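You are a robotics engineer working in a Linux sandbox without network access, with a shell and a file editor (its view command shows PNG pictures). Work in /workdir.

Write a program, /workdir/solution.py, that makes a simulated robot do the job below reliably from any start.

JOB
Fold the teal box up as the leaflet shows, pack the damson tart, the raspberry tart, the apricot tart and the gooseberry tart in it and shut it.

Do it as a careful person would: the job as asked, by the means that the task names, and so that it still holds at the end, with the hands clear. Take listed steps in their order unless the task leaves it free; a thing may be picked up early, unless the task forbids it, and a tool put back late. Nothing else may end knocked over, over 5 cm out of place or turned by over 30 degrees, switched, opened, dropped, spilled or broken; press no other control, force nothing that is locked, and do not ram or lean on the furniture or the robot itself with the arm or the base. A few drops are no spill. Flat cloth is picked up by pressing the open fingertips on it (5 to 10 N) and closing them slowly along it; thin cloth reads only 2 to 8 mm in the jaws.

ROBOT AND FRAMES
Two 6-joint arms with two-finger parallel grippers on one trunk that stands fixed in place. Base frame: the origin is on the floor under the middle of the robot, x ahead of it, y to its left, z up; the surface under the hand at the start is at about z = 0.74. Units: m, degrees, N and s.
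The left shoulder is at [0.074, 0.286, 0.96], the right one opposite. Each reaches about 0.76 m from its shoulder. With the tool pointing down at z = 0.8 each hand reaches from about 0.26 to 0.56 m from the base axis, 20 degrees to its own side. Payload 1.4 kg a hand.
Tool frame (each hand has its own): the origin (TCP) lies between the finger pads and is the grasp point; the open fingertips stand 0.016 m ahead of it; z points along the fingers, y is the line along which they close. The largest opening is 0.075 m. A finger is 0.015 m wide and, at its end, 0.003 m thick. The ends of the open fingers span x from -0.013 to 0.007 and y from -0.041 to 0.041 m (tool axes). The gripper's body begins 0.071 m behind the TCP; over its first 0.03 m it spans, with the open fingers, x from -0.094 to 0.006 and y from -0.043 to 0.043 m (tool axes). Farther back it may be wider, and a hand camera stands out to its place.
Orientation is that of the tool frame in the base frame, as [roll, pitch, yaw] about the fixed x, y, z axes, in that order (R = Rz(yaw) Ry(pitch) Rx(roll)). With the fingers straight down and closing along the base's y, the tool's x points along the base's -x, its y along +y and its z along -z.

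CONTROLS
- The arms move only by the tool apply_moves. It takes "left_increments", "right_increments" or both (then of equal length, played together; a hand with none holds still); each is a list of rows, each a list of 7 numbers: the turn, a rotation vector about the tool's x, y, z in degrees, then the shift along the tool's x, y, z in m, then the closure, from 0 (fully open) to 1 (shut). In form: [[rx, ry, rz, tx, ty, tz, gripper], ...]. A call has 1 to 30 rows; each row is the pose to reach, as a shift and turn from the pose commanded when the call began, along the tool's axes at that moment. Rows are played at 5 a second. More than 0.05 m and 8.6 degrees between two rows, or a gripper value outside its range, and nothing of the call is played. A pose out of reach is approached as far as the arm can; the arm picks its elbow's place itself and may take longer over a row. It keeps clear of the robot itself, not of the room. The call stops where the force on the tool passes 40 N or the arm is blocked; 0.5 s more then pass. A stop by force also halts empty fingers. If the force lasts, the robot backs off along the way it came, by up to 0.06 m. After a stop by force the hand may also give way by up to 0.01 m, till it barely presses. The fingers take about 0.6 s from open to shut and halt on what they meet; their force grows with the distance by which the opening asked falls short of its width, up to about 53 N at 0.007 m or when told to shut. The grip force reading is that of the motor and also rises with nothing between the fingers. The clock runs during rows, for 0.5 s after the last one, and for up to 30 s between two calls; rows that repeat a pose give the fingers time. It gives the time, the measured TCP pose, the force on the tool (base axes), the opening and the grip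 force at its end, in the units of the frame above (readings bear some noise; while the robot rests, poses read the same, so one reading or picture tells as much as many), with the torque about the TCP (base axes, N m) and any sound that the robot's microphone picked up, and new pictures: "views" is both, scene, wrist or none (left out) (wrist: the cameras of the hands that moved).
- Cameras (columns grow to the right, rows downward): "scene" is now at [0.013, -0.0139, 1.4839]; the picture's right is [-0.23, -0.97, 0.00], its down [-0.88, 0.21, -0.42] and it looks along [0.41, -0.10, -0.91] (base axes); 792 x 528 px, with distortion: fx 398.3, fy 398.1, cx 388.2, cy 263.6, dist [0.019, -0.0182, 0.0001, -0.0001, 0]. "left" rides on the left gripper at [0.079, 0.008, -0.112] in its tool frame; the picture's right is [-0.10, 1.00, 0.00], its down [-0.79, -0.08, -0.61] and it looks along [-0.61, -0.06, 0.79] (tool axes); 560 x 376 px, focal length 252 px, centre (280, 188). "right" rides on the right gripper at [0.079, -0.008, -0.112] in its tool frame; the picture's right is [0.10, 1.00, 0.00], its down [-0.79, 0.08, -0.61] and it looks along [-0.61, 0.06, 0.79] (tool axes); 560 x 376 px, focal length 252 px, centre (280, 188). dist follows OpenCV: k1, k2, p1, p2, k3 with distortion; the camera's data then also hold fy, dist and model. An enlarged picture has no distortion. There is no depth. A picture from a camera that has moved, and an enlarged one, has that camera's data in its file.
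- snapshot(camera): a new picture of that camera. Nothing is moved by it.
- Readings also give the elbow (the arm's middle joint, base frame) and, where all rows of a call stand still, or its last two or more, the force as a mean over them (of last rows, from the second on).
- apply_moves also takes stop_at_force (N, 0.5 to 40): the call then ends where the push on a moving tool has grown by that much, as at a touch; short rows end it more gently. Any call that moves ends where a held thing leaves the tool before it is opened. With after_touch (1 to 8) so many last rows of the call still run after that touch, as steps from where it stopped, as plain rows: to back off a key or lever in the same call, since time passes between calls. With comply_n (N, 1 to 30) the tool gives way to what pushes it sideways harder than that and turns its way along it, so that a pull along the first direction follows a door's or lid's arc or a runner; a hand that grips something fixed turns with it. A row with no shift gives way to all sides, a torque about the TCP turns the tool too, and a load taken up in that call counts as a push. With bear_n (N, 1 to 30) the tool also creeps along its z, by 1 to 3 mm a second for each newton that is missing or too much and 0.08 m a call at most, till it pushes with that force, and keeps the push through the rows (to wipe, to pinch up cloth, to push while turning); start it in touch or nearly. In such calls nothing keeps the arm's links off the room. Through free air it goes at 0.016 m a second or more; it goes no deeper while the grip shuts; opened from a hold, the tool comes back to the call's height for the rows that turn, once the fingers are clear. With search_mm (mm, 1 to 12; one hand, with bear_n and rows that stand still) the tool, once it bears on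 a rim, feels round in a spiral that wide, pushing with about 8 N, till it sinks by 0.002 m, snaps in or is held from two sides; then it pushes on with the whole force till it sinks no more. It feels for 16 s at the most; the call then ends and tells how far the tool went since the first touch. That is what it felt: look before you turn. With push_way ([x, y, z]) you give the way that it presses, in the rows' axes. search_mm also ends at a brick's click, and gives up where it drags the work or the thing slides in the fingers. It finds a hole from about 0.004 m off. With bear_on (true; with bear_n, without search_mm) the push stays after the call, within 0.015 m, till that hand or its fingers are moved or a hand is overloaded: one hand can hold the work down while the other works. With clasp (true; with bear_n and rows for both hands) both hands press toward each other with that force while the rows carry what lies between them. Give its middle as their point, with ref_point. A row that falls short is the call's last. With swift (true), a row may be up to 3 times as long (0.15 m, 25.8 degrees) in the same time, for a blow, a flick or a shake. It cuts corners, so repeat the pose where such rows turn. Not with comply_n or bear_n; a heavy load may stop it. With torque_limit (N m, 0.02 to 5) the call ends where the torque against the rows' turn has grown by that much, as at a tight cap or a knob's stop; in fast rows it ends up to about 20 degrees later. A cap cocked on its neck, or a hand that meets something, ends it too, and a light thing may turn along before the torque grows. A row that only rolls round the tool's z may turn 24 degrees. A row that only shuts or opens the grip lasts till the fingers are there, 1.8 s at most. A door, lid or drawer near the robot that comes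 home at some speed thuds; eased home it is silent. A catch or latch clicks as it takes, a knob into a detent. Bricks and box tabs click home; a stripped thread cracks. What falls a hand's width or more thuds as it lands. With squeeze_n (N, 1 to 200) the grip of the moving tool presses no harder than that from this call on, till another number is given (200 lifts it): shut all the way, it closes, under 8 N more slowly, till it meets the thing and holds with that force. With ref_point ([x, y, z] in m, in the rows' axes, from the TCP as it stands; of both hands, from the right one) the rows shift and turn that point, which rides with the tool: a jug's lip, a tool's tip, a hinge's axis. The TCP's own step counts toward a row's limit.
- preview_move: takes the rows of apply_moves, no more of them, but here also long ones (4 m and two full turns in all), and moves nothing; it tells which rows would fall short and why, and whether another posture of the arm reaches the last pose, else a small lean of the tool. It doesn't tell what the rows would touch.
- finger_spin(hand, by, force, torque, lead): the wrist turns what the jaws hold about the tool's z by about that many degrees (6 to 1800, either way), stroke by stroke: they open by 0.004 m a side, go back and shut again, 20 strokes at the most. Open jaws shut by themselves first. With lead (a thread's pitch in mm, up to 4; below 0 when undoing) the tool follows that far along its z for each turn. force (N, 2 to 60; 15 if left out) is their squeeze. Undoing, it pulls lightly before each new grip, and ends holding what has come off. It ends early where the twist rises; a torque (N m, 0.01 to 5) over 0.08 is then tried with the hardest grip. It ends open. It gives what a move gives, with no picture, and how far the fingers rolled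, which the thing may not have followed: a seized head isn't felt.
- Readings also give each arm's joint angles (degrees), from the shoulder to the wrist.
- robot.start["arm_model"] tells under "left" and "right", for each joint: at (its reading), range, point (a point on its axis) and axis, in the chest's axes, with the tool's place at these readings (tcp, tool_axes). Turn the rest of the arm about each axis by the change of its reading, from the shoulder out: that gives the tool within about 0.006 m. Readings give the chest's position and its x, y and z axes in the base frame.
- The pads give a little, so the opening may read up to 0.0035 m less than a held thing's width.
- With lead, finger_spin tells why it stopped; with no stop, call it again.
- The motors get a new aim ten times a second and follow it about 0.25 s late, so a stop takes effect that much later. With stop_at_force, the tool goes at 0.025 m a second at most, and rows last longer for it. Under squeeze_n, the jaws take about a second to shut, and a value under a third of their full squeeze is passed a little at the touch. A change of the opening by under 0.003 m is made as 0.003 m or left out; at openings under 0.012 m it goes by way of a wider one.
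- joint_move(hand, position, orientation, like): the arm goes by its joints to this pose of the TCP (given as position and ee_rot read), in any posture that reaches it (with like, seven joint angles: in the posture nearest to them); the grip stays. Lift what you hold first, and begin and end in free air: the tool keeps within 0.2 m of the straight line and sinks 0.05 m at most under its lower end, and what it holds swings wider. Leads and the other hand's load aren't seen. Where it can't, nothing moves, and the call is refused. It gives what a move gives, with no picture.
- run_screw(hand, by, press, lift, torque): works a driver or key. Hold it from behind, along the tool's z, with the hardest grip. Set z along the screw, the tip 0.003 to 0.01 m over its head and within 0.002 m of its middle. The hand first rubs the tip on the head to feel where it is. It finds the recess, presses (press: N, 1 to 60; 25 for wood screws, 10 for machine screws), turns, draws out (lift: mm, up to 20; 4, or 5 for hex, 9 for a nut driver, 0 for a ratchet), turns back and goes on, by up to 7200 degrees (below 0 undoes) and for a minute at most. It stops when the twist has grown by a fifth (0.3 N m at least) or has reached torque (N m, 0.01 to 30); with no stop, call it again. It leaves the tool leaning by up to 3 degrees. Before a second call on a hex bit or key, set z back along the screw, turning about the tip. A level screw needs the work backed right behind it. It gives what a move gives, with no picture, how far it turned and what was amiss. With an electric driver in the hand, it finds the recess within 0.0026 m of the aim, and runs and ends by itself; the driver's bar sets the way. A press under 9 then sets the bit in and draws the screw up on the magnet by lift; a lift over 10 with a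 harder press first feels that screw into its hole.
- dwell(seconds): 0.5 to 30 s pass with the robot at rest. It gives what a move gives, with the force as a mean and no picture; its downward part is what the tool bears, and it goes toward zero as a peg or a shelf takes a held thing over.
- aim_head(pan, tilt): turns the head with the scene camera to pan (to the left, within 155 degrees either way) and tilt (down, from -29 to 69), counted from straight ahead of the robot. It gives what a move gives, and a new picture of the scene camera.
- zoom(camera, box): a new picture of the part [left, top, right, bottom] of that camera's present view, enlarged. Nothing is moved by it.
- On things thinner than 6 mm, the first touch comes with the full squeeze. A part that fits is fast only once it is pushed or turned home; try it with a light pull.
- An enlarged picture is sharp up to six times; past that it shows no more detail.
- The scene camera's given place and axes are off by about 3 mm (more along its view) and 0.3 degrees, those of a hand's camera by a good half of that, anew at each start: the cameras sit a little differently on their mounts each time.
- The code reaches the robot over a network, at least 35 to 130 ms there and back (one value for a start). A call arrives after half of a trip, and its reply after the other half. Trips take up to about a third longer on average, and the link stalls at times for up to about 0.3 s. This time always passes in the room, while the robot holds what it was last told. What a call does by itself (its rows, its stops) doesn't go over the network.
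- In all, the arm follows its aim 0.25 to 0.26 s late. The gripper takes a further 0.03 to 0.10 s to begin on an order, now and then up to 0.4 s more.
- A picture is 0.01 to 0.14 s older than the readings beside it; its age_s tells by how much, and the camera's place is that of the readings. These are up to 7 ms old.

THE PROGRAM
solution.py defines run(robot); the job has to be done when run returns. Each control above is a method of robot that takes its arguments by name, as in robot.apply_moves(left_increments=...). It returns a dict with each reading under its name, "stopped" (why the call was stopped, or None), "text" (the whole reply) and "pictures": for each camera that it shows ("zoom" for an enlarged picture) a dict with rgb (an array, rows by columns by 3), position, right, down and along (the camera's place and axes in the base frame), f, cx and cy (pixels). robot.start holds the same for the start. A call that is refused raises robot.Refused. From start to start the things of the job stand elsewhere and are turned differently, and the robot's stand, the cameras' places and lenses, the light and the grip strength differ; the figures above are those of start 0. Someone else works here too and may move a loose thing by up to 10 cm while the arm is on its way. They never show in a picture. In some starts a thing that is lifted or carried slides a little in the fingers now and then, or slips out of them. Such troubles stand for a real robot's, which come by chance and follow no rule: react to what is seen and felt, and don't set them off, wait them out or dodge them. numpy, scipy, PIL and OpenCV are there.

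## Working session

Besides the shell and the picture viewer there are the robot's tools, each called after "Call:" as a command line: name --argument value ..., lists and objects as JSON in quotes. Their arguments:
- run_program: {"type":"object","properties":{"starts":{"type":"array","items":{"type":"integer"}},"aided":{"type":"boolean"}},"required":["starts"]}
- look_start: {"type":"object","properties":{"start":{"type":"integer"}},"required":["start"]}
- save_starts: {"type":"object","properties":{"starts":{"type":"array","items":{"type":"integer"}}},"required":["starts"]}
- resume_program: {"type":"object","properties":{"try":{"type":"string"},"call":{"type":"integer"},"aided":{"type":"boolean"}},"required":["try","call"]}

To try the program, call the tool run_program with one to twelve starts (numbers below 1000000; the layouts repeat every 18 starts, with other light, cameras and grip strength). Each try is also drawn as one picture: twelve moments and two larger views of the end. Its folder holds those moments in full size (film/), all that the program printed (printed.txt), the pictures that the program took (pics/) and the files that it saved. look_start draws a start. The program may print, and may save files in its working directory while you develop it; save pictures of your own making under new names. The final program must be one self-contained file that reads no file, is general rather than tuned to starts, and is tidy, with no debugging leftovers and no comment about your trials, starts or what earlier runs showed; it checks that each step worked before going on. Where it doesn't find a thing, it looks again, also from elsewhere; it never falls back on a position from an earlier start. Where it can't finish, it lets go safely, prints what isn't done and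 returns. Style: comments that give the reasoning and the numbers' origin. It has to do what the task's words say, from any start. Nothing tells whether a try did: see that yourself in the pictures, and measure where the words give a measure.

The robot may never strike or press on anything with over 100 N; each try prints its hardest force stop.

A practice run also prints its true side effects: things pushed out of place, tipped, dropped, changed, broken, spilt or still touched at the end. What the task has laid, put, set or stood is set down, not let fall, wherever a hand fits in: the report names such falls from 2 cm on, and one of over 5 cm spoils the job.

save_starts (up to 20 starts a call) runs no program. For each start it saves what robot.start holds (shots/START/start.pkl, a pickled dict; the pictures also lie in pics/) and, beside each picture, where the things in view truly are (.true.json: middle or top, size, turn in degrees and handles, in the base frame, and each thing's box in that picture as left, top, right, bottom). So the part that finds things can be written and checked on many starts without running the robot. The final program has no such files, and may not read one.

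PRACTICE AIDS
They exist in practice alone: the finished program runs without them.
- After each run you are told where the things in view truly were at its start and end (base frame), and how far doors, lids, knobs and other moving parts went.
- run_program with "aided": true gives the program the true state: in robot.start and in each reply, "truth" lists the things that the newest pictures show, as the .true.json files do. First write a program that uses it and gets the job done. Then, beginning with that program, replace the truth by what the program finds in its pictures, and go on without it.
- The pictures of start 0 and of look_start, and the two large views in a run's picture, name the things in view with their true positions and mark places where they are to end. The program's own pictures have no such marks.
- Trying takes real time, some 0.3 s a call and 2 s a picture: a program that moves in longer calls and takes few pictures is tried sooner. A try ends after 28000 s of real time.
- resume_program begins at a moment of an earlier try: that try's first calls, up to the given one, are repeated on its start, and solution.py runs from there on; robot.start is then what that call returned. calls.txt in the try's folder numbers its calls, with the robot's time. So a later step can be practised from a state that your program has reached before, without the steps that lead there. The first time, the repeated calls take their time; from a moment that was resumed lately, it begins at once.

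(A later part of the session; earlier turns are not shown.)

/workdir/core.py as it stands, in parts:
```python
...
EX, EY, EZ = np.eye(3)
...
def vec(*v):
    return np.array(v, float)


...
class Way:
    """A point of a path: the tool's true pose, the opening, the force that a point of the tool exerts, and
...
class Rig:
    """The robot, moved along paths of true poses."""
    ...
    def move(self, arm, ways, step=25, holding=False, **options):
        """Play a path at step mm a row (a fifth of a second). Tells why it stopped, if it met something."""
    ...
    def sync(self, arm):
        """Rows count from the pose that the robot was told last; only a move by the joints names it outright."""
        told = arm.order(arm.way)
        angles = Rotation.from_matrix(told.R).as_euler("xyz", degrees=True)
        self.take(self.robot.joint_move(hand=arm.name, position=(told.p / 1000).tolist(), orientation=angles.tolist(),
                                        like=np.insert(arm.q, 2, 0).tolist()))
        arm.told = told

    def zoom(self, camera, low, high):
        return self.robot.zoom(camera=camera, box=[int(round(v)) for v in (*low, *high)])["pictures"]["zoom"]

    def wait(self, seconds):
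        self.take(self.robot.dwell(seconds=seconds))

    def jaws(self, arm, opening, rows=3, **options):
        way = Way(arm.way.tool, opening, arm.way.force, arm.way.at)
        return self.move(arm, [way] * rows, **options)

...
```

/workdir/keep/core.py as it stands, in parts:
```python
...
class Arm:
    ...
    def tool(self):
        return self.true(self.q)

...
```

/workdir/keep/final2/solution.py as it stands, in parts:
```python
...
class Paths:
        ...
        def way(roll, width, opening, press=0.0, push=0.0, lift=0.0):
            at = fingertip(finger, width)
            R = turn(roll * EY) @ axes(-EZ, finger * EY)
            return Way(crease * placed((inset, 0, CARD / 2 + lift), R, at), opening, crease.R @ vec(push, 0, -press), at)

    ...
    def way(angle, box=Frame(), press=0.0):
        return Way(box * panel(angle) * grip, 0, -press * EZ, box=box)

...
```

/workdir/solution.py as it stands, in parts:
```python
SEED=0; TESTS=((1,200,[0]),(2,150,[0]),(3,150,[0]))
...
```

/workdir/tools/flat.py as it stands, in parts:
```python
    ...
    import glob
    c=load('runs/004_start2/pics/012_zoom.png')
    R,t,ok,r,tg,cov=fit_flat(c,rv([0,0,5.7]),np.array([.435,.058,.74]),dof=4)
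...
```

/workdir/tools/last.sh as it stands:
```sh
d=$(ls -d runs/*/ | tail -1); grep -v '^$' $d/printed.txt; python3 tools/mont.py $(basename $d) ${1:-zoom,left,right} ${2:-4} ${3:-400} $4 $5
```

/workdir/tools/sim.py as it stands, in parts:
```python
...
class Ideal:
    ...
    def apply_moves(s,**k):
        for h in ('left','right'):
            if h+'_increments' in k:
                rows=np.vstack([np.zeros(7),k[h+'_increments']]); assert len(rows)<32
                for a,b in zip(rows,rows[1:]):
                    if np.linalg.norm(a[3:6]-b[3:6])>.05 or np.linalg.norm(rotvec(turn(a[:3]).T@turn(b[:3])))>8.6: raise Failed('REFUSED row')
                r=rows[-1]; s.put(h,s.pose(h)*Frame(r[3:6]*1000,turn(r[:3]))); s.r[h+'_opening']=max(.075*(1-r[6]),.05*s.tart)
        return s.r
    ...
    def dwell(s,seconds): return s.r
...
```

Call:
resume_program --try "089_start116" --call 499 --aided true

```text
start 116: the program ran to its end; ended at 2707 s after 601 calls; force stops 0; side effects: sr tart damson broken; sr tart damson is still touched; picture: runs/101_start116/film.png
truly, at the start (base frame, m): teal box middle [0.388, 0.035, 0.741], turned -2.0 degrees; damson tart middle [0.526, -0.325, 0.761], turned -32.0 degrees; teal box inside top [0.388, 0.037, 0.743], turned -2.0 degrees; raspberry tart middle [0.598, -0.369, 0.761], turned -9.0 degrees; apricot tart middle [0.574, -0.248, 0.761], turned 14.0 degrees; gooseberry tart middle [0.645, -0.293, 0.761], turned 37.0 degrees; teal box left side middle [0.282, 0.039, 0.741], turned to 0.0 degrees (shut 90.0, open 0.0); teal box left back ear middle [0.286, 0.149, 0.741], turned to 0.0 degrees (shut 90.0, open 0.0); teal box left front ear middle [0.278, -0.074, 0.741], turned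 to -0.0 degrees (shut 90.0, open 0.0); teal box back wall middle [0.391, 0.146, 0.741], turned to -0.0 degrees (shut 90.0, open 0.0); teal box front wall middle [0.384, -0.076, 0.741], turned to -0.0 degrees (shut 90.0, open 0.0); teal box wall top middle [0.383, -0.103, 0.741], turned to -0.0 degrees (shut 90.0, open 0.0); teal box left lid wing middle [0.3, 0.258, 0.741], turned to 0.0 degrees (shut 90.0, open 0.0); teal box inner wall middle [0.382, -0.13, 0.741], turned to 0.0 degrees (shut 90.0, open 0.0); teal box right side middle [0.493, 0.031, 0.741], turned to 0.0 degrees (shut 90.0, open 0.0); teal box lid middle [0.395, 0.251, 0.741], turned to 0.0 degrees (shut 90.0, open 0.0)
truly, at the end (base frame, m): teal box middle [0.422, 0.138, 0.741], turned 14.0 degrees; damson tart middle [0.526, -0.323, 0.761], turned -36.0 degrees; teal box inside top [0.422, 0.139, 0.743], turned 14.0 degrees; raspberry tart middle [0.597, -0.369, 0.761], turned -9.0 degrees; apricot tart middle [0.574, -0.248, 0.761], turned 14.0 degrees; gooseberry tart middle [0.645, -0.293, 0.761], turned 37.0 degrees; cooling board middle [0.586, -0.309, 0.746], turned -32.0 degrees; teal box lid flap middle [0.357, 0.401, 0.858], turned to 71.6 degrees (shut 90.0, open 0.0); teal box front wall middle [0.444, 0.054, 0.766], turned to 89.4 degrees (shut 90.0, open 0.0); teal box wall top middle [0.443, 0.057, 0.79], turned to 84.9 degrees (shut 90.0, open 0.0); teal box inner wall middle [0.442, 0.06, 0.766], turned to 94.2 degrees (shut 90.0, open 0.0); teal box left lid wing middle [0.299, 0.309, 0.82], turned to 85.4 degrees (shut 90.0, open 0.0); teal box lid middle [0.373, 0.333, 0.802], turned to -1.3 degrees (shut 90.0, open 0.0); teal box right lid wing middle [0.451, 0.347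, 0.82], turned to 86.3 degrees (shut 90.0, open 0.0)
truly, parts that move: teal box left side turns from 90 (shut) to 0 (open) degrees: 0 at the start, 0 to 0 on the way, 0 at the end; teal box left back ear turns from 90 (shut) to 0 (open) degrees: 0 at the start, 0 to 0 on the way, 0 at the end; teal box left front ear turns from 90 (shut) to 0 (open) degrees: -0 at the start, -0 to -0 on the way, -0 at the end; teal box back wall turns from 90 (shut) to 0 (open) degrees: -0 at the start, -0 to -0 on the way, -0 at the end; teal box front wall turns from 90 (shut) to 0 (open) degrees: -0 at the start, -0 to 89.4 on the way, 89.4 at the end; teal box wall top turns from 90 (shut) to 0 (open) degrees: -0 at the start, -0 to 84.9 on the way, 84.9 at the end; teal box left lid wing turns from 90 (shut) to 0 (open) degrees: 0 at the start, 0 to 85.4 on the way, 85.4 at the end; teal box inner wall turns from 90 (shut) to 0 (open) degrees: 0 at the start, 0 to 94.2 on the way, 94.2 at the end
[[0.052, 0.051, 0.018]]
1 [0] [(42, 5), (44, 27), (45, 35), (46, 28), (47, 45), (48, 38), (49, 22)] stops 0.0 F [0.  0.7 1.5 2.6 5.3]
  w 48.7 48.5 49.3 49.1 48.5 48.8 48.9 48.6 48.8 48.6 48.2 49.0 48.5 48.7 48.7 49.0 48.5 48.7 48.5 48.8 [[0.052, 0.051, 0.018]]
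BROKEN 2 98 [[45.7, 1.3], [45.1, 2.7], [42.7, 3.3], [45.1, 2.5], [36.7, 3.9], [35.4, 6.2]]
2 [0] [(35, 1), (37, 1), (41, 1), (43, 9), (44, 19), (45, 22), (46, 43), (47, 3)] stops 0.0 F [0.7 1.4 1.9 3.3 6.2]
  w 48.4 48.4 48.2 48.0 48.1 48.3 47.8 48.0 48.0 47.5 [[0.052, 0.051, 0.018]]
```

```bash
cd /workdir && cat > lift_exp.py <<'P'

import collections
def run(robot):
    rig = Rig(robot); arm = rig.right; rig.sync(arm); rnd = np.random.default_rng(SEED)
    def where(): return [vec(*t['centre']) * 1000 for t in robot.zoom(camera='right', box=[0, 0, 560, 376])['truth'] if t['name'].startswith(NAME)][0]
    pick0, p0, S, D = arm.way.tool, where(), [], []
    p = p0
    for i in range(N):
        pick = pick0 + (p - p0) * (1, 1, 0) + vec(*rnd.uniform(-1.5, 1.5, 2), 0)
        rig.move(arm, [Way(pick, 75)] * 2, step=10, squeeze_n=SQ)
        rig.jaws(arm, 0, rows=2); a = arm.opening, arm.grip
        up = pick0 + 30 * EZ; far = up + vec(-70, 60, 20)
        try: rig.move(arm, [Way(up), Way(far), Way(far), Way(up), Way(up), Way(pick0 + 15 * EZ), Way(pick0 + 7 * EZ), Way(pick0), Way(pick0)], holding=True); stop = 0
        except Failed: stop = 1; print('stop', i, a, arm.opening, arm.grip, (arm.tool.p - pick0.p).round()); rig.move(arm, [Way(up), Way(pick0 + 7 * EZ), Way(pick0)])
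        S.append((*a, arm.opening, arm.grip, stop))
        rig.jaws(arm, 75, rows=2)
        if i % 4 == 3 or S[-1][2] < 41: p = where(); D.append(np.linalg.norm(p - p0))
        if S[-1][2] < 39: print('LOST', i, np.round(S[-3:], 1).tolist(), (p - p0).round()); break
    S = np.array(S)
    for k in (0, 2): print(sorted(collections.Counter(S[:, k].round().astype(int).tolist()).items()), np.percentile(S[:, k + 1], (0, 10, 50, 90, 100)).round(1))
    w = S[:, 2] + 1.45 * S[:, 3]; print('  w', ' '.join('%.1f' % np.median(w[k:k + 15]) for k in range(0, len(w), 15)), 'shift', np.percentile(D, (50, 90, 100)).round(1))
P
(cat core.py; echo "SEED=0; N=300; SQ=1; NAME='damson'"; cat lift_exp.py) > solution.py
```

```text
(no output)
```

Call:
resume_program --try "089_start116" --call 499 --aided true

```text
start 116: the program ran to its end; ended at 1395 s after 54 calls; force stops 0; side effects: none; picture: runs/102_start116/film.png
truly, at the start (base frame, m): teal box middle [0.388, 0.035, 0.741], turned -2.0 degrees; damson tart middle [0.526, -0.325, 0.761], turned -32.0 degrees; teal box inside top [0.388, 0.037, 0.743], turned -2.0 degrees; raspberry tart middle [0.598, -0.369, 0.761], turned -9.0 degrees; apricot tart middle [0.574, -0.248, 0.761], turned 14.0 degrees; gooseberry tart middle [0.645, -0.293, 0.761], turned 37.0 degrees; teal box left side middle [0.282, 0.039, 0.741], turned to 0.0 degrees (shut 90.0, open 0.0); teal box left back ear middle [0.286, 0.149, 0.741], turned to 0.0 degrees (shut 90.0, open 0.0); teal box left front ear middle [0.278, -0.074, 0.741], turned to -0.0 degrees (shut 90.0, open 0.0); teal box back wall middle [0.391, 0.146, 0.741], turned to -0.0 degrees (shut 90.0, open 0.0); teal box front wall middle [0.384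, -0.076, 0.741], turned to -0.0 degrees (shut 90.0, open 0.0); teal box wall top middle [0.383, -0.103, 0.741], turned to -0.0 degrees (shut 90.0, open 0.0); teal box left lid wing middle [0.3, 0.258, 0.741], turned to 0.0 degrees (shut 90.0, open 0.0); teal box inner wall middle [0.382, -0.13, 0.741], turned to 0.0 degrees (shut 90.0, open 0.0); teal box right side middle [0.493, 0.031, 0.741], turned to 0.0 degrees (shut 90.0, open 0.0); teal box lid middle [0.395, 0.251, 0.741], turned to 0.0 degrees (shut 90.0, open 0.0)
truly, at the end (base frame, m): teal box middle [0.422, 0.138, 0.741], turned 14.0 degrees; damson tart middle [0.522, -0.312, 0.761], turned -30.0 degrees; teal box inside top [0.422, 0.139, 0.743], turned 14.0 degrees; raspberry tart middle [0.598, -0.369, 0.761], turned -9.0 degrees; apricot tart middle [0.574, -0.248, 0.761], turned 14.0 degrees; gooseberry tart middle [0.645, -0.293, 0.761], turned 37.0 degrees; cooling board middle [0.586, -0.309, 0.746], turned -32.0 degrees; teal box lid flap middle [0.357, 0.401, 0.858], turned to 71.6 degrees (shut 90.0, open 0.0); teal box front wall middle [0.444, 0.054, 0.766], turned to 89.4 degrees (shut 90.0, open 0.0); teal box wall top middle [0.443, 0.057, 0.79], turned to 84.9 degrees (shut 90.0, open 0.0); teal box left lid wing middle [0.299, 0.309, 0.82], turned to 85.4 degrees (shut 90.0, open 0.0); teal box inner wall middle [0.442, 0.06, 0.766], turned to 94.2 degrees (shut 90.0, open 0.0); teal box lid middle [0.373, 0.333, 0.802], turned to -1.3 degrees (shut 90.0, open 0.0); teal box right lid wing middle [0.451, 0.347, 0.82], turned to 86.3 degrees (shut 90.0, open 0.0)
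truly, parts that move: teal box left side turns from 90 (shut) to 0 (open) degrees: 0 at the start, 0 to 0 on the way, 0 at the end; teal box left back ear turns from 90 (shut) to 0 (open) degrees: 0 at the start, 0 to 0 on the way, 0 at the end; teal box left front ear turns from 90 (shut) to 0 (open) degrees: -0 at the start, -0 to -0 on the way, -0 at the end; teal box back wall turns from 90 (shut) to 0 (open) degrees: -0 at the start, -0 to -0 on the way, -0 at the end; teal box front wall turns from 90 (shut) to 0 (open) degrees: -0 at the start, -0 to 89.4 on the way, 89.4 at the end; teal box wall top turns from 90 (shut) to 0 (open) degrees: -0 at the start, -0 to 84.9 on the way, 84.9 at the end; teal box left lid wing turns from 90 (shut) to 0 (open) degrees: 0 at the start, 0 to 85.4 on the way, 85.4 at the end; teal box inner wall turns from 90 (shut) to 0 (open) degrees: 0 at the start, 0 to 94.2 on the way, 94.2 at the end
stop 11 (45.1, 0.8) 26.0 0.2 [-1.  2. 29.]
LOST 11 [[48.1, 0.1, 48.1, 0.8, 0.0], [48.1, 0.8, 46.9, 9.3, 0.0], [45.1, 0.8, 6.1, 0.9, 1.0]] [-4. 13.  0.]
[(45, 3), (46, 1), (47, 2), (48, 6)] [ 0.1  0.8  1.2  2.3 14.9]
[(6, 1), (45, 3), (46, 1), (47, 3), (48, 4)] [0.6 0.8 1.4 2.2 9.3]
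  w 49.1 shift [ 6.3 12.1 13.6]
```

```bash
cd /workdir && cat > solution.py <<'P'
import numpy as np, collections
def rows(os, d=0): return [[0, 0, 0, 0, 0, d, float(min(1, max(0, 1 - o / 75)))] for o in os]
def run(robot):
    def f(r): return '%.1f/%.0f' % (r['right_opening'] * 1000, r['right_gripper_force']) + '!' * bool(r['stopped'])
    def go(os, d=0, **k): go.r = robot.apply_moves(right_increments=rows(os, d), views='none', **k); return f(go.r)
    def poll(n): return ' '.join(f(robot.dwell(seconds=.5)) for _ in range(n))
    for sq, o in ((1, 0), (1, 0), (1, 0), (1, 42), (1, 42), (1.5, 0), (2, 0), (2, 0), (3, 0), (3, 0), (3, 42), (3, 42)):
        go([70], squeeze_n=sq); print(sq, o, go([o]), poll(9))
    for sq in (3, 3, 3, 7, 200):
        go([70], squeeze_n=1); a = go([0] * 4); w = go.r['right_opening'] * 1000
        print(sq, a, '->', go([0 if sq < 5 else w], squeeze_n=sq), poll(7))
P
```

```text
(no output)
```

Call:
resume_program --try "089_start116" --call 499

```text
start 116: the program ran to its end; ended at 1502 s after 182 calls; force stops 0; side effects: sr tart damson is still touched; picture: runs/103_start116/film.png
truly, at the start (base frame, m): teal box middle [0.388, 0.035, 0.741], turned -2.0 degrees; damson tart middle [0.526, -0.325, 0.761], turned -32.0 degrees; teal box inside top [0.388, 0.037, 0.743], turned -2.0 degrees; raspberry tart middle [0.598, -0.369, 0.761], turned -9.0 degrees; apricot tart middle [0.574, -0.248, 0.761], turned 14.0 degrees; gooseberry tart middle [0.645, -0.293, 0.761], turned 37.0 degrees; teal box left side middle [0.282, 0.039, 0.741], turned to 0.0 degrees (shut 90.0, open 0.0); teal box left back ear middle [0.286, 0.149, 0.741], turned to 0.0 degrees (shut 90.0, open 0.0); teal box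 left front ear middle [0.278, -0.074, 0.741], turned to -0.0 degrees (shut 90.0, open 0.0); teal box back wall middle [0.391, 0.146, 0.741], turned to -0.0 degrees (shut 90.0, open 0.0); teal box front wall middle [0.384, -0.076, 0.741], turned to -0.0 degrees (shut 90.0, open 0.0); teal box wall top middle [0.383, -0.103, 0.741], turned to -0.0 degrees (shut 90.0, open 0.0); teal box left lid wing middle [0.3, 0.258, 0.741], turned to 0.0 degrees (shut 90.0, open 0.0); teal box inner wall middle [0.382, -0.13, 0.741], turned to 0.0 degrees (shut 90.0, open 0.0); teal box right side middle [0.493, 0.031, 0.741], turned to 0.0 degrees (shut 90.0, open 0.0); teal box lid middle [0.395, 0.251, 0.741], turned to 0.0 degrees (shut 90.0, open 0.0)
truly, at the end (base frame, m): teal box middle [0.422, 0.138, 0.741], turned 14.0 degrees; damson tart middle [0.526, -0.323, 0.761], turned -33.0 degrees; teal box inside top [0.422, 0.139, 0.743], turned 14.0 degrees; raspberry tart middle [0.598, -0.369, 0.761], turned -9.0 degrees; apricot tart middle [0.574, -0.248, 0.761], turned 14.0 degrees; gooseberry tart middle [0.645, -0.293, 0.761], turned 37.0 degrees; cooling board middle [0.586, -0.309, 0.746], turned -32.0 degrees; teal box lid flap middle [0.357, 0.401, 0.858], turned to 71.6 degrees (shut 90.0, open 0.0); teal box front wall middle [0.444, 0.054, 0.766], turned to 89.4 degrees (shut 90.0, open 0.0); teal box wall top middle [0.443, 0.057, 0.79], turned to 84.9 degrees (shut 90.0, open 0.0); teal box inner wall middle [0.442, 0.06, 0.766], turned to 94.2 degrees (shut 90.0, open 0.0); teal box left lid wing middle [0.299, 0.309, 0.82], turned to 85.4 degrees (shut 90.0, open 0.0); teal box lid middle [0.373, 0.333, 0.802], turned to -1.3 degrees (shut 90.0, open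 0.0); teal box right lid wing middle [0.451, 0.347, 0.82], turned to 86.3 degrees (shut 90.0, open 0.0)
truly, parts that move: teal box left side turns from 90 (shut) to 0 (open) degrees: 0 at the start, 0 to 0 on the way, 0 at the end; teal box left back ear turns from 90 (shut) to 0 (open) degrees: 0 at the start, 0 to 0 on the way, 0 at the end; teal box left front ear turns from 90 (shut) to 0 (open) degrees: -0 at the start, -0 to -0 on the way, -0 at the end; teal box back wall turns from 90 (shut) to 0 (open) degrees: -0 at the start, -0 to -0 on the way, -0 at the end; teal box front wall turns from 90 (shut) to 0 (open) degrees: -0 at the start, -0 to 89.4 on the way, 89.4 at the end; teal box wall top turns from 90 (shut) to 0 (open) degrees: -0 at the start, -0 to 84.9 on the way, 84.9 at the end; teal box left lid wing turns from 90 (shut) to 0 (open) degrees: 0 at the start, 0 to 85.4 on the way, 85.4 at the end; teal box inner wall turns from 90 (shut) to 0 (open) degrees: 0 at the start, 0 to 94.2 on the way, 94.2 at the end
1 0 50.0/1 45.9/6 45.1/2 45.1/3 45.1/2 45.1/3 45.1/2 45.1/2 45.1/2 45.1/2
1 0 49.1/1 45.6/8 44.4/3 44.4/3 44.4/2 44.4/3 44.4/3 44.4/3 44.4/2 44.4/3
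1 0 49.5/1 44.5/3 44.5/2 44.5/2 44.4/2 44.4/3 44.4/3 44.5/2 44.4/3 44.4/3
1 42 49.6/1 44.5/3 44.5/2 44.5/3 44.5/3 44.5/2 44.5/2 44.5/3 44.5/3 44.5/3
1 42 48.6/0 48.6/0 48.6/1 48.6/1 48.6/1 48.6/1 48.6/0 48.6/1 48.6/1 48.6/1
1.5 0 47.8/5 46.9/2 46.9/1 46.9/1 46.9/1 46.9/2 46.9/1 46.9/1 46.9/1 46.9/1
2 0 44.5/4 44.4/2 44.4/3 44.4/3 44.4/2 44.4/2 44.4/3 44.4/2 44.4/3 44.4/2
2 0 47.1/8 45.7/2 45.7/2 45.7/2 45.7/2 45.7/2 45.7/2 45.7/2 45.7/2 45.7/2
3 0 47.4/7 45.2/2 45.2/3 45.2/2 45.2/3 45.2/2 45.2/2 45.2/2 45.2/2 45.2/2
3 0 46.2/4 45.9/2 45.9/2 45.9/2 45.9/2 45.9/2 45.9/2 45.9/2 45.7/2 45.7/2
3 42 46.7/9 45.4/2 45.4/2 45.4/2 45.4/2 45.4/2 45.4/2 45.4/2 45.4/2 45.4/2
3 42 47.1/8 44.9/15 41.7/5 41.7/5 41.7/5 41.7/5 41.7/5 41.7/5 41.7/5 41.7/5
3 48.8/1 -> 45.2/2 45.2/2 45.2/2 45.2/2 45.2/2 45.2/2 45.2/2 45.2/3
3 45.6/2 -> 45.6/2 45.6/2 45.6/2 45.6/2 45.6/2 45.6/2 45.6/2 45.6/2
3 48.8/1 -> 44.0/3 44.0/3 44.0/3 44.0/3 44.0/3 44.0/3 44.0/2 44.0/3
7 44.7/4 -> 44.4/2 44.4/3 44.4/2 44.4/2 44.4/2 44.4/2 44.4/3 44.4/2
200 45.9/2 -> 45.7/2 45.9/2 45.9/1 45.9/2 45.7/2 45.9/2 45.9/2 45.9/2
```

```bash
cd /workdir && python3 - <<'P'
s=open('lift_exp.py').read()
s=s.replace("""        rig.jaws(arm, 0, rows=2); a = arm.opening, arm.grip
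""","""        p = p0; rig.jaws(arm, 0, rows=10)
        if arm.opening > 47.5: rig.jaws(arm, 0, rows=8, squeeze_n=2)
        rig.jaws(arm, arm.opening, rows=1, squeeze_n=7); a = arm.opening, arm.grip
""")
s=s.replace("i % 4 == 3","i % 5 == 4")
open('lift_exp.py','w').write(s)
P
(cat core.py; echo "SEED=0; N=300; SQ=1; NAME='damson'"; cat lift_exp.py) > solution.py
```

```text
(no output)
```

Call:
resume_program --try "089_start116" --call 499 --aided true

```text
start 116: the program ran to its end; ended at 1607 s after 153 calls; force stops 0; side effects: sr tart damson broken; sr tart damson was dropped, not set down; damson tart was let fall 6 cm into its place; picture: runs/104_start116/film.png
truly, at the start (base frame, m): teal box middle [0.388, 0.035, 0.741], turned -2.0 degrees; damson tart middle [0.526, -0.325, 0.761], turned -32.0 degrees; teal box inside top [0.388, 0.037, 0.743], turned -2.0 degrees; raspberry tart middle [0.598, -0.369, 0.761], turned -9.0 degrees; apricot tart middle [0.574, -0.248, 0.761], turned 14.0 degrees; gooseberry tart middle [0.645, -0.293, 0.761], turned 37.0 degrees; teal box left side middle [0.282, 0.039, 0.741], turned to 0.0 degrees (shut 90.0, open 0.0); teal box left back ear middle [0.286, 0.149, 0.741], turned to 0.0 degrees (shut 90.0, open 0.0); teal box left front ear middle [0.278, -0.074, 0.741], turned to -0.0 degrees (shut 90.0, open 0.0); teal box back wall middle [0.391, 0.146, 0.741], turned to -0.0 degrees (shut 90.0, open 0.0); teal box front wall middle [0.384, -0.076, 0.741], turned to -0.0 degrees (shut 90.0, open 0.0); teal box wall top middle [0.383, -0.103, 0.741], turned to -0.0 degrees (shut 90.0, open 0.0); teal box left lid wing middle [0.3, 0.258, 0.741], turned to 0.0 degrees (shut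 90.0, open 0.0); teal box inner wall middle [0.382, -0.13, 0.741], turned to 0.0 degrees (shut 90.0, open 0.0); teal box right side middle [0.493, 0.031, 0.741], turned to 0.0 degrees (shut 90.0, open 0.0); teal box lid middle [0.395, 0.251, 0.741], turned to 0.0 degrees (shut 90.0, open 0.0)
truly, at the end (base frame, m): teal box middle [0.422, 0.138, 0.741], turned 14.0 degrees; damson tart middle [0.455, -0.265, 0.749], turned -37.0 degrees; teal box inside top [0.422, 0.139, 0.743], turned 14.0 degrees; raspberry tart middle [0.598, -0.369, 0.761], turned -9.0 degrees; apricot tart middle [0.574, -0.248, 0.761], turned 14.0 degrees; gooseberry tart middle [0.645, -0.293, 0.761], turned 37.0 degrees; cooling board middle [0.586, -0.309, 0.746], turned -32.0 degrees; teal box lid flap middle [0.357, 0.401, 0.858], turned to 71.6 degrees (shut 90.0, open 0.0); teal box front wall middle [0.444, 0.054, 0.766], turned to 89.4 degrees (shut 90.0, open 0.0); teal box wall top middle [0.443, 0.057, 0.79], turned to 84.9 degrees (shut 90.0, open 0.0); teal box inner wall middle [0.442, 0.06, 0.766], turned to 94.2 degrees (shut 90.0, open 0.0); teal box left lid wing middle [0.299, 0.309, 0.82], turned to 85.4 degrees (shut 90.0, open 0.0); teal box lid middle [0.373, 0.333, 0.802], turned to -1.3 degrees (shut 90.0, open 0.0); teal box right lid wing middle [0.451, 0.347, 0.82], turned to 86.3 degrees (shut 90.0, open 0.0)
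truly, parts that move: teal box left side turns from 90 (shut) to 0 (open) degrees: 0 at the start, 0 to 0 on the way, 0 at the end; teal box left back ear turns from 90 (shut) to 0 (open) degrees: 0 at the start, 0 to 0 on the way, 0 at the end; teal box left front ear turns from 90 (shut) to 0 (open) degrees: -0 at the start, -0 to -0 on the way, -0 at the end; teal box back wall turns from 90 (shut) to 0 (open) degrees: -0 at the start, -0 to -0 on the way, -0 at the end; teal box front wall turns from 90 (shut) to 0 (open) degrees: -0 at the start, -0 to 89.4 on the way, 89.4 at the end; teal box wall top turns from 90 (shut) to 0 (open) degrees: -0 at the start, -0 to 84.9 on the way, 84.9 at the end; teal box left lid wing turns from 90 (shut) to 0 (open) degrees: 0 at the start, 0 to 85.4 on the way, 85.4 at the end; teal box inner wall turns from 90 (shut) to 0 (open) degrees: 0 at the start, 0 to 94.2 on the way, 94.2 at the end
LOST 25 [[40.3, 5.8, 40.3, 6.7, 0.0], [43.3, 3.1, 43.3, 3.1, 0.0], [31.6, 25.6, 36.6, 0.0, 0.0]] [-71.  60. -12.]
[(32, 1), (40, 1), (41, 1), (42, 1), (43, 6), (44, 7), (45, 2), (46, 5), (47, 2)] [ 1.   1.2  2.7  5.  25.6]
[(37, 1), (40, 1), (41, 1), (42, 1), (43, 6), (44, 7), (45, 2), (46, 5), (47, 2)] [0.  1.2 2.8 3.8 6.7]
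  w 48.4 47.9 shift [ 5.1 41.3 93.7]
```

```bash
cd /workdir && python3 - <<'P'
s=open('lift_exp.py').read()
s=s.replace("""rig.jaws(arm, 0, rows=10)
""","""rig.jaws(arm, 0, rows=10); first = arm.opening
""").replace("rig.jaws(arm, arm.opening, rows=1, squeeze_n=7); a","a").replace("arm.grip, stop))","arm.grip, stop, first))")
s=s.replace("    S = np.array(S)\n","    S = np.array(S); print('changed', [r.round(1).tolist() for r in S if abs(r[0] - r[2]) > 1][:12], (np.abs(S[:, 0] - S[:, 2]) > 1).sum(), 'topped', (S[:, 5] > 47.5).sum())\n")
open('lift_exp.py','w').write(s)
P
(cat core.py; echo "SEED=0; N=300; SQ=1; NAME='damson'"; cat lift_exp.py) > solution.py
```

```text
(no output)
```

Call:
resume_program --try "089_start116" --call 499 --aided true

```text
start 116: the program ran to its end; ended at 1526 s after 100 calls; force stops 0; side effects: sr tart damson broken; picture: runs/105_start116/film.png
truly, at the start (base frame, m): teal box middle [0.388, 0.035, 0.741], turned -2.0 degrees; damson tart middle [0.526, -0.325, 0.761], turned -32.0 degrees; teal box inside top [0.388, 0.037, 0.743], turned -2.0 degrees; raspberry tart middle [0.598, -0.369, 0.761], turned -9.0 degrees; apricot tart middle [0.574, -0.248, 0.761], turned 14.0 degrees; gooseberry tart middle [0.645, -0.293, 0.761], turned 37.0 degrees; teal box left side middle [0.282, 0.039, 0.741], turned to 0.0 degrees (shut 90.0, open 0.0); teal box left back ear middle [0.286, 0.149, 0.741], turned to 0.0 degrees (shut 90.0, open 0.0); teal box left front ear middle [0.278, -0.074, 0.741], turned to -0.0 degrees (shut 90.0, open 0.0); teal box back wall middle [0.391, 0.146, 0.741], turned to -0.0 degrees (shut 90.0, open 0.0); teal box front wall middle [0.384, -0.076, 0.741], turned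 to -0.0 degrees (shut 90.0, open 0.0); teal box wall top middle [0.383, -0.103, 0.741], turned to -0.0 degrees (shut 90.0, open 0.0); teal box left lid wing middle [0.3, 0.258, 0.741], turned to 0.0 degrees (shut 90.0, open 0.0); teal box inner wall middle [0.382, -0.13, 0.741], turned to 0.0 degrees (shut 90.0, open 0.0); teal box right side middle [0.493, 0.031, 0.741], turned to 0.0 degrees (shut 90.0, open 0.0); teal box lid middle [0.395, 0.251, 0.741], turned to 0.0 degrees (shut 90.0, open 0.0)
truly, at the end (base frame, m): teal box middle [0.422, 0.138, 0.741], turned 14.0 degrees; damson tart middle [0.525, -0.325, 0.761], turned -37.0 degrees; teal box inside top [0.422, 0.139, 0.743], turned 14.0 degrees; raspberry tart middle [0.598, -0.369, 0.761], turned -9.0 degrees; apricot tart middle [0.574, -0.248, 0.761], turned 14.0 degrees; gooseberry tart middle [0.645, -0.293, 0.761], turned 37.0 degrees; cooling board middle [0.586, -0.309, 0.746], turned -32.0 degrees; teal box lid flap middle [0.357, 0.401, 0.858], turned to 71.6 degrees (shut 90.0, open 0.0); teal box front wall middle [0.444, 0.054, 0.766], turned to 89.4 degrees (shut 90.0, open 0.0); teal box wall top middle [0.443, 0.057, 0.79], turned to 84.9 degrees (shut 90.0, open 0.0); teal box inner wall middle [0.442, 0.06, 0.766], turned to 94.2 degrees (shut 90.0, open 0.0); teal box left lid wing middle [0.299, 0.309, 0.82], turned to 85.4 degrees (shut 90.0, open 0.0); teal box lid middle [0.373, 0.333, 0.802], turned to -1.3 degrees (shut 90.0, open 0.0); teal box right lid wing middle [0.451, 0.347, 0.82], turned to 86.3 degrees (shut 90.0, open 0.0)
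truly, parts that move: teal box left side turns from 90 (shut) to 0 (open) degrees: 0 at the start, 0 to 0 on the way, 0 at the end; teal box left back ear turns from 90 (shut) to 0 (open) degrees: 0 at the start, 0 to 0 on the way, 0 at the end; teal box left front ear turns from 90 (shut) to 0 (open) degrees: -0 at the start, -0 to -0 on the way, -0 at the end; teal box back wall turns from 90 (shut) to 0 (open) degrees: -0 at the start, -0 to -0 on the way, -0 at the end; teal box front wall turns from 90 (shut) to 0 (open) degrees: -0 at the start, -0 to 89.4 on the way, 89.4 at the end; teal box wall top turns from 90 (shut) to 0 (open) degrees: -0 at the start, -0 to 84.9 on the way, 84.9 at the end; teal box left lid wing turns from 90 (shut) to 0 (open) degrees: 0 at the start, 0 to 85.4 on the way, 85.4 at the end; teal box inner wall turns from 90 (shut) to 0 (open) degrees: 0 at the start, 0 to 94.2 on the way, 94.2 at the end
LOST 20 [[43.0, 2.7, 41.5, 4.4, 0.0, 48.1], [42.7, 4.1, 42.7, 3.8, 0.0, 48.1], [39.6, 5.8, 34.7, 5.9, 0.0, 39.6]] [-1.  0.  0.]
changed [[47.3, 1.4, 45.7, 1.4, 0.0, 47.3], [43.0, 2.7, 41.5, 4.4, 0.0, 48.1], [39.6, 5.8, 34.7, 5.9, 0.0, 39.6]] 3 topped 9
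[(40, 1), (42, 1), (43, 8), (44, 2), (45, 4), (46, 2), (47, 3)] [1.2 1.6 2.6 4.1 5.8]
[(35, 1), (42, 2), (43, 7), (44, 2), (45, 4), (46, 3), (47, 2)] [0.9 1.5 2.7 4.4 5.9]
  w 48.2 48.0 shift [5.  6.8 7.3]
```

```bash
cd /workdir && cat > grip_exp.py <<'P'
import numpy as np, collections
def rows(os, d=0): return [[0, 0, 0, 0, 0, d, float(min(1, max(0, 1 - o / 75)))] for o in os]
def run(robot):
    rnd = np.random.default_rng(SEED)
    def go(os, d=0, **k):
        r = robot.apply_moves(right_increments=rows(os, d), views='none', **k); return r['right_opening'] * 1000, r['right_gripper_force'], bool(r['stopped'])
    for sq, n, os in TESTS:
        s = []
        for i in range(n):
            go([rnd.uniform(60, 75)], squeeze_n=sq); j = rnd.uniform(-.2, .2)
            s.append(sum((go([o + j]) for o in os), ()))
            if len(s) > 9 and np.mean([x[-3] + 1.45 * x[-2] for x in s[-10:]]) < 47.2: print('DENTED', sq, i); break
        b = i < n - 1
        s = np.array(s); print(sq, os, s.mean(0).round(1), s.std(0).round(1))
        w = s[:, -3] + 1.45 * s[:, -2]; print('  w', ' '.join('%.1f' % np.mean(w[k:k + 10]) for k in range(0, len(w), 10)))
        if b: return
P
(echo "SEED=0; TESTS=((200,80,[53.2,50.1,47]),(200,50,[56,50.7,47.2]),(200,80,[52.4,49.3,46.2]),(200,40,[51.4,48.3,45.2]))"; cat grip_exp.py) > solution.py
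```

```text
(no output)
```

Call:
resume_program --try "089_start116" --call 499

```text
start 116: the program ran to its end; ended at 1920 s after 640 calls; force stops 0; side effects: sr tart damson is still touched; picture: runs/106_start116/film.png
truly, at the start (base frame, m): teal box middle [0.388, 0.035, 0.741], turned -2.0 degrees; damson tart middle [0.526, -0.325, 0.761], turned -32.0 degrees; teal box inside top [0.388, 0.037, 0.743], turned -2.0 degrees; raspberry tart middle [0.598, -0.369, 0.761], turned -9.0 degrees; apricot tart middle [0.574, -0.248, 0.761], turned 14.0 degrees; gooseberry tart middle [0.645, -0.293, 0.761], turned 37.0 degrees; teal box left side middle [0.282, 0.039, 0.741], turned to 0.0 degrees (shut 90.0, open 0.0); teal box left back ear middle [0.286, 0.149, 0.741], turned to 0.0 degrees (shut 90.0, open 0.0); teal box left front ear middle [0.278, -0.074, 0.741], turned to -0.0 degrees (shut 90.0, open 0.0); teal box back wall middle [0.391, 0.146, 0.741], turned to -0.0 degrees (shut 90.0, open 0.0); teal box front wall middle [0.384, -0.076, 0.741], turned to -0.0 degrees (shut 90.0, open 0.0); teal box wall top middle [0.383, -0.103, 0.741], turned to -0.0 degrees (shut 90.0, open 0.0); teal box left lid wing middle [0.3, 0.258, 0.741], turned to 0.0 degrees (shut 90.0, open 0.0); teal box inner wall middle [0.382, -0.13, 0.741], turned to 0.0 degrees (shut 90.0, open 0.0); teal box right side middle [0.493, 0.031, 0.741], turned to 0.0 degrees (shut 90.0, open 0.0); teal box lid middle [0.395, 0.251, 0.741], turned to 0.0 degrees (shut 90.0, open 0.0)
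truly, at the end (base frame, m): teal box middle [0.422, 0.138, 0.741], turned 14.0 degrees; damson tart middle [0.526, -0.324, 0.761], turned -33.0 degrees; teal box inside top [0.422, 0.139, 0.743], turned 14.0 degrees; raspberry tart middle [0.597, -0.369, 0.761], turned -9.0 degrees; apricot tart middle [0.574, -0.248, 0.761], turned 14.0 degrees; gooseberry tart middle [0.645, -0.293, 0.761], turned 37.0 degrees; cooling board middle [0.586, -0.309, 0.746], turned -32.0 degrees; teal box lid flap middle [0.357, 0.401, 0.858], turned to 71.6 degrees (shut 90.0, open 0.0); teal box front wall middle [0.444, 0.054, 0.766], turned to 89.4 degrees (shut 90.0, open 0.0); teal box wall top middle [0.443, 0.057, 0.79], turned to 84.9 degrees (shut 90.0, open 0.0); teal box inner wall middle [0.442, 0.06, 0.766], turned to 94.2 degrees (shut 90.0, open 0.0); teal box left lid wing middle [0.299, 0.309, 0.82], turned to 85.4 degrees (shut 90.0, open 0.0); teal box lid middle [0.373, 0.333, 0.802], turned to -1.3 degrees (shut 90.0, open 0.0); teal box right lid wing middle [0.451, 0.347, 0.82], turned to 86.3 degrees (shut 90.0, open 0.0)
truly, parts that move: teal box left side turns from 90 (shut) to 0 (open) degrees: 0 at the start, 0 to 0 on the way, 0 at the end; teal box left back ear turns from 90 (shut) to 0 (open) degrees: 0 at the start, 0 to 0 on the way, 0 at the end; teal box left front ear turns from 90 (shut) to 0 (open) degrees: -0 at the start, -0 to -0 on the way, -0 at the end; teal box back wall turns from 90 (shut) to 0 (open) degrees: -0 at the start, -0 to -0 on the way, -0 at the end; teal box front wall turns from 90 (shut) to 0 (open) degrees: -0 at the start, -0 to 89.4 on the way, 89.4 at the end; teal box wall top turns from 90 (shut) to 0 (open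) degrees: -0 at the start, -0 to 84.9 on the way, 84.9 at the end; teal box left lid wing turns from 90 (shut) to 0 (open) degrees: 0 at the start, 0 to 85.4 on the way, 85.4 at the end; teal box inner wall turns from 90 (shut) to 0 (open) degrees: 0 at the start, 0 to 94.2 on the way, 94.2 at the end
200 [53.2, 50.1, 47] [53.2  0.1  0.  50.1  0.1  0.  46.2  1.3  0.8] [0.3 0.1 0.  0.3 0.2 0.  0.6 0.4 0.4]
  w 48.3 47.9 48.2 48.0 48.1 48.3 48.0 47.9
200 [56, 50.7, 47.2] [56.1  0.1  0.  50.7  0.1  0.  46.5  1.2  0.9] [0.3 0.1 0.  0.4 0.1 0.  0.9 0.6 0.3]
  w 48.4 48.3 48.4 48.3 48.2
DENTED 200 29
200 [52.4, 49.3, 46.2] [52.4  0.1  0.  49.3  0.1  0.  45.5  1.3  0.8] [0.3 0.1 0.  0.3 0.1 0.  0.7 0.6 0.4]
  w 47.6 47.4 47.2
```

```bash
cd /workdir && cat > lift_exp.py <<'P'

import collections
def run(robot):
    rig = Rig(robot); arm = rig.right; rig.sync(arm); rnd = np.random.default_rng(SEED)
    def where(): return [vec(*t['centre']) * 1000 for t in robot.zoom(camera='right', box=[0, 0, 560, 376])['truth'] if t['name'].startswith(NAME)][0]
    def grip():
        g = [arm.grip]
        for _ in range(2): rig.wait(0.5); g.append(arm.grip)
        return np.mean(g)
    pick0, p0, S, D, H = arm.way.tool, where(), [], [], []
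    p = p0
    for i in range(N):
        pick = pick0 + (p - p0) * (1, 1, 0) + vec(*rnd.uniform(-2.5, 2.5, 2), rnd.uniform(-1, 2)); p = p0
        rig.move(arm, [Way(pick, 75)] * 2, step=10, squeeze_n=200)
        for width in (48, 47, 46, 45, 44):
            rig.move(arm, [Way(pick, width + more) for more in ((16, 12, 8) if width == 48 else ()) + (3.5, 0)]); g = grip()
            if g > 0.9: break
        a = width, arm.opening, g
        up = pick0 + 30 * EZ; far = up + vec(-70, 60, 20)
        rig.move(arm, [Way(up), Way(far), Way(far)]); b = arm.opening, arm.grip
        if i % 5 == 2: H.append(where() - arm.tool.p - (p0 - pick0.p))
        rig.move(arm, [Way(up), Way(up), Way(pick0 + 15 * EZ), Way(pick0 + 7 * EZ), Way(pick0), Way(pick0)])
        S.append((*a, *b)); rig.jaws(arm, 75, rows=2)
        if i % 5 == 4 or b[1] < 0.3: p = where(); D.append(np.linalg.norm(p - p0))
        if np.linalg.norm(p - p0) > 20 or width < 45: print('LOST', i, np.round(S[-3:], 1).tolist(), (p - p0).round()); break
    S = np.array(S)
    print(sorted(collections.Counter(S[:, 0].tolist()).items()), [np.percentile(S[:, k], (0, 10, 50, 90, 100)).round(1).tolist() for k in (1, 2, 3, 4)])
    w = S[:, 1] + 1.45 * S[:, 2]; print('  w', ' '.join('%.1f' % np.median(w[k:k + 15]) for k in range(0, len(w), 15)), 'shift', np.percentile(D, (50, 90, 100)).round(1), 'in hand z', np.round(H)[:, 2])
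P
(cat core.py; echo "SEED=0; N=150; NAME='damson'"; cat lift_exp.py) > solution.py
```

```text
(no output)
```

Call:
resume_program --try "089_start116" --call 499 --aided true

```text
start 116: the program ran to its end; ended at 1965 s after 504 calls; force stops 0; side effects: sr tart damson broken; picture: runs/107_start116/film.png
truly, at the start (base frame, m): teal box middle [0.388, 0.035, 0.741], turned -2.0 degrees; damson tart middle [0.526, -0.325, 0.761], turned -32.0 degrees; teal box inside top [0.388, 0.037, 0.743], turned -2.0 degrees; raspberry tart middle [0.598, -0.369, 0.761], turned -9.0 degrees; apricot tart middle [0.574, -0.248, 0.761], turned 14.0 degrees; gooseberry tart middle [0.645, -0.293, 0.761], turned 37.0 degrees; teal box left side middle [0.282, 0.039, 0.741], turned to 0.0 degrees (shut 90.0, open 0.0); teal box left back ear middle [0.286, 0.149, 0.741], turned to 0.0 degrees (shut 90.0, open 0.0); teal box left front ear middle [0.278, -0.074, 0.741], turned to -0.0 degrees (shut 90.0, open 0.0); teal box back wall middle [0.391, 0.146, 0.741], turned to -0.0 degrees (shut 90.0, open 0.0); teal box front wall middle [0.384, -0.076, 0.741], turned to -0.0 degrees (shut 90.0, open 0.0); teal box wall top middle [0.383, -0.103, 0.741], turned to -0.0 degrees (shut 90.0, open 0.0); teal box left lid wing middle [0.3, 0.258, 0.741], turned to 0.0 degrees (shut 90.0, open 0.0); teal box inner wall middle [0.382, -0.13, 0.741], turned to 0.0 degrees (shut 90.0, open 0.0); teal box right side middle [0.493, 0.031, 0.741], turned to 0.0 degrees (shut 90.0, open 0.0); teal box lid middle [0.395, 0.251, 0.741], turned to 0.0 degrees (shut 90.0, open 0.0)
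truly, at the end (base frame, m): teal box middle [0.422, 0.138, 0.741], turned 14.0 degrees; damson tart middle [0.522, -0.326, 0.761], turned -37.0 degrees; teal box inside top [0.422, 0.139, 0.743], turned 14.0 degrees; raspberry tart middle [0.598, -0.369, 0.761], turned -9.0 degrees; apricot tart middle [0.574, -0.248, 0.761], turned 14.0 degrees; gooseberry tart middle [0.645, -0.293, 0.761], turned 37.0 degrees; cooling board middle [0.586, -0.309, 0.746], turned -32.0 degrees; teal box lid flap middle [0.357, 0.401, 0.858], turned to 71.6 degrees (shut 90.0, open 0.0); teal box front wall middle [0.444, 0.054, 0.766], turned to 89.4 degrees (shut 90.0, open 0.0); teal box wall top middle [0.443, 0.057, 0.79], turned to 84.9 degrees (shut 90.0, open 0.0); teal box inner wall middle [0.442, 0.06, 0.766], turned to 94.2 degrees (shut 90.0, open 0.0); teal box left lid wing middle [0.299, 0.309, 0.82], turned to 85.4 degrees (shut 90.0, open 0.0); teal box lid middle [0.373, 0.333, 0.802], turned to -1.3 degrees (shut 90.0, open 0.0); teal box right lid wing middle [0.451, 0.347, 0.82], turned to 86.3 degrees (shut 90.0, open 0.0)
truly, parts that move: teal box left side turns from 90 (shut) to 0 (open) degrees: 0 at the start, 0 to 89.2 on the way, 89.2 at the end; teal box left back ear turns from 90 (shut) to 0 (open) degrees: 0 at the start, 0 to 0 on the way, 0 at the end; teal box left front ear turns from 90 (shut) to 0 (open) degrees: -0 at the start, -0 to -0 on the way, -0 at the end; teal box back wall turns from 90 (shut) to 0 (open) degrees: -0 at the start, -0 to -0 on the way, -0 at the end; teal box front wall turns from 90 (shut) to 0 (open) degrees: -0 at the start, -0 to 89.4 on the way, 89.4 at the end; teal box wall top turns from 90 (shut) to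 0 (open) degrees: -0 at the start, -0 to 84.9 on the way, 84.9 at the end; teal box left lid wing turns from 90 (shut) to 0 (open) degrees: 0 at the start, 0 to 85.4 on the way, 85.4 at the end; teal box inner wall turns from 90 (shut) to 0 (open) degrees: 0 at the start, 0 to 94.2 on the way, 94.2 at the end
LOST 47 [[45.0, 45.1, 1.1, 45.1, 0.9], [46.0, 45.4, 4.8, 45.4, 1.3], [44.0, 44.2, 1.1, 44.2, 1.0]] [0. 0. 0.]
[(44.0, 1), (45.0, 1), (46.0, 6), (47.0, 28), (48.0, 12)] [[44.2, 45.5, 46.2, 47.9, 48.1], [0.9, 1.0, 1.3, 1.8, 4.8], [44.2, 45.5, 46.2, 47.9, 48.1], [0.0, 0.7, 1.2, 1.7, 2.1]]
  w 48.8 48.5 48.3 46.7 shift [ 3.2  8.  11.4] in hand z [-2. -1. -0.  1.  0. -1. -1.  2.  1.  1.]
```

```bash
cd /workdir && grep -H -A3 "packing the .* lost its hold" runs/0[5-8]*/printed.txt | grep -v "^--" | cut -c1-170 | head -60; echo; grep -c "lost its hold" runs/0[78]*/printed.txt | grep -v ":0" | sed 's/runs\///; s/\/printed.txt//' | tr '\n' ' '
```

```text
runs/074_start8/printed.txt:packing the raspberry tart: the right hand lost its hold
runs/074_start8/printed.txt-#589 s96 (425 177 25)
runs/074_start8/printed.txt-  pack r-0
runs/074_start8/printed.txt-  weak raspberry 0.44
runs/074_start8/printed.txt:packing the gooseberry tart: the right hand lost its hold
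runs/074_start8/printed.txt-#638 s95 (425 177 25)
runs/074_start8/printed.txt-  pack r2
runs/074_start8/printed.txt-packing the gooseberry tart: the gooseberry tart isn't between the fingers
runs/080_start80/printed.txt:packing the apricot tart: the right hand lost its hold
runs/080_start80/printed.txt-#695 s97 (423 141 15)
runs/080_start80/printed.txt-  pack r0
runs/080_start80/printed.txt-#712 s98 (423 141 15) apricot at [ 36.8 -35.2]
runs/088_start91/printed.txt:packing the apricot tart: the right hand lost its hold
runs/088_start91/printed.txt-The box is folded, packed and shut.
runs/088_start96/printed.txt:packing the apricot tart: the right hand lost its hold
runs/088_start96/printed.txt-The box is folded, packed and shut.
runs/089_start103/printed.txt:packing the damson tart: the right hand lost its hold
runs/089_start103/printed.txt-The box is folded, packed and shut.
runs/089_start106/printed.txt:packing the apricot tart: the right hand lost its hold
runs/089_start106/printed.txt-The box is folded, packed and shut.
runs/089_start109/printed.txt:packing the damson tart: the right hand lost its hold
runs/089_start109/printed.txt-The box is folded, packed and shut.
runs/089_start111/printed.txt:packing the raspberry tart: the right hand lost its hold
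runs/089_start111/printed.txt-packing the raspberry tart: the raspberry tart has been moved
runs/089_start111/printed.txt-packing the raspberry tart: the raspberry tart has been moved
runs/089_start111/printed.txt-packing the raspberry tart: the raspberry tart has been moved

074_start3:1 074_start8:2 075_start43:1 075_start47:1 077_start54:1 080_start78:1 080_start80:4 088_start100:2 088_start91:1 088_start93:1 088_start96:2 089_start103:2 089_start106:2 089_start109:2 089_start111:3 089_start114:7 
```

```bash
cd /workdir && python3 - <<'P'
for r in ('089_start115',):
    L=[l.split() for l in open('/workdir/runs/%s/calls.txt'%r) if l[0].isdigit()]
    print('  ',' '.join('%s%s:%.1f'%(L[j][0],L[j][3][0],float(L[j][1])-float(L[j-1][1])) for j in range(170,330) if L[j][3][0] not in 'j'))
P
ls runs/089_start115/pics | grep png | tr '\n' ' ' | sed 's/_zoom.png//g'
```

```text
   171z:0.1 172z:0.2 173a:11.5 174a:0.8 175z:0.1 176a:2.6 177a:1.6 178a:5.6 179a:2.4 180a:2.9 181a:1.8 182a:6.4 184z:0.1 185z:0.2 186a:12.9 187a:3.0 188z:0.1 189a:3.1 190a:1.3 191a:0.8 192a:2.6 193a:0.8 194a:1.2 195a:1.1 196a:6.8 197a:3.6 199z:0.1 200z:0.2 201a:12.9 202z:0.1 203a:1.7 204a:1.0 205a:1.8 206a:2.8 207d:7.5 208a:2.2 209a:1.7 210a:1.2 211a:5.8 213z:0.1 214z:0.2 215a:10.7 216z:0.1 217a:1.7 218a:1.8 219a:1.0 220a:4.0 221d:7.5 222a:2.8 223a:1.4 224a:1.0 225a:6.5 227z:0.0 228z:0.3 229a:11.7 230a:3.8 231z:0.1 232a:3.2 233a:1.7 234a:0.8 235a:2.6 236a:0.8 237a:1.2 238a:1.0 239a:6.6 240a:3.0 242z:0.1 243z:0.2 244a:13.9 245a:4.2 246z:0.1 247a:4.1 248a:1.7 249a:1.0 250a:5.8 251d:7.6 252a:3.0 253a:1.2 254a:1.1 255a:6.6 256a:2.8 258z:0.1 259z:0.2 260a:11.8 261a:3.0 262z:0.1 263a:3.4 264a:1.5 265a:0.8 266a:2.6 267a:0.8 268a:1.2 269a:1.0 270a:6.6 271a:2.8 273z:0.1 274z:0.2 275a:14.1 276a:1.6 277z:0.1 278a:3.2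 279a:1.0 280a:0.8 281a:5.7 282d:7.6 283a:3.0 284a:1.2 285a:1.0 286a:6.6 287a:1.6 289z:0.1 290z:0.2 291a:11.3 292z:0.1 293a:1.8 294a:2.3 295a:2.6 296a:6.7 297a:3.0 298a:2.2 299a:1.6 300a:1.4 301a:1.2 302a:1.1 303a:1.1 304a:0.9 305a:1.0 306a:1.8 307a:1.8 308a:1.0 309a:1.3 310a:0.8 311a:3.2 312a:1.4 313a:1.2 314a:1.4 315a:3.4 316a:1.4 317a:1.8 318a:0.8 319a:1.4 320a:0.9 321a:6.1 323a:6.6 324a:4.8 326z:0.1 327z:0.2 328a:19.8 329z:0.1 330a:1.6
000_left.png 000_right.png 000_scene.png 008_scene.png 009 010 011 012 016 019 023 027 031 036 040 043 047 050 054 058 063 064 067 068 073 077 080 084 087 091 094 098 101 105 108 112 117 118 121 122 126 134 135 139 151 152 156 169 170 174 186 187 191 204 205 209 219 220 223 235 236 239 251 252 254 266 267 271 282 283 287 300 301 304 316 317 320 333 334 336 372 373 375 407 408 410 441 442 445 476 477 479 510 511 514 546 547 549 580 581 583 614 615 617 648 649 651 682 683 686 716 717 721 732 733 736 767 768 
```

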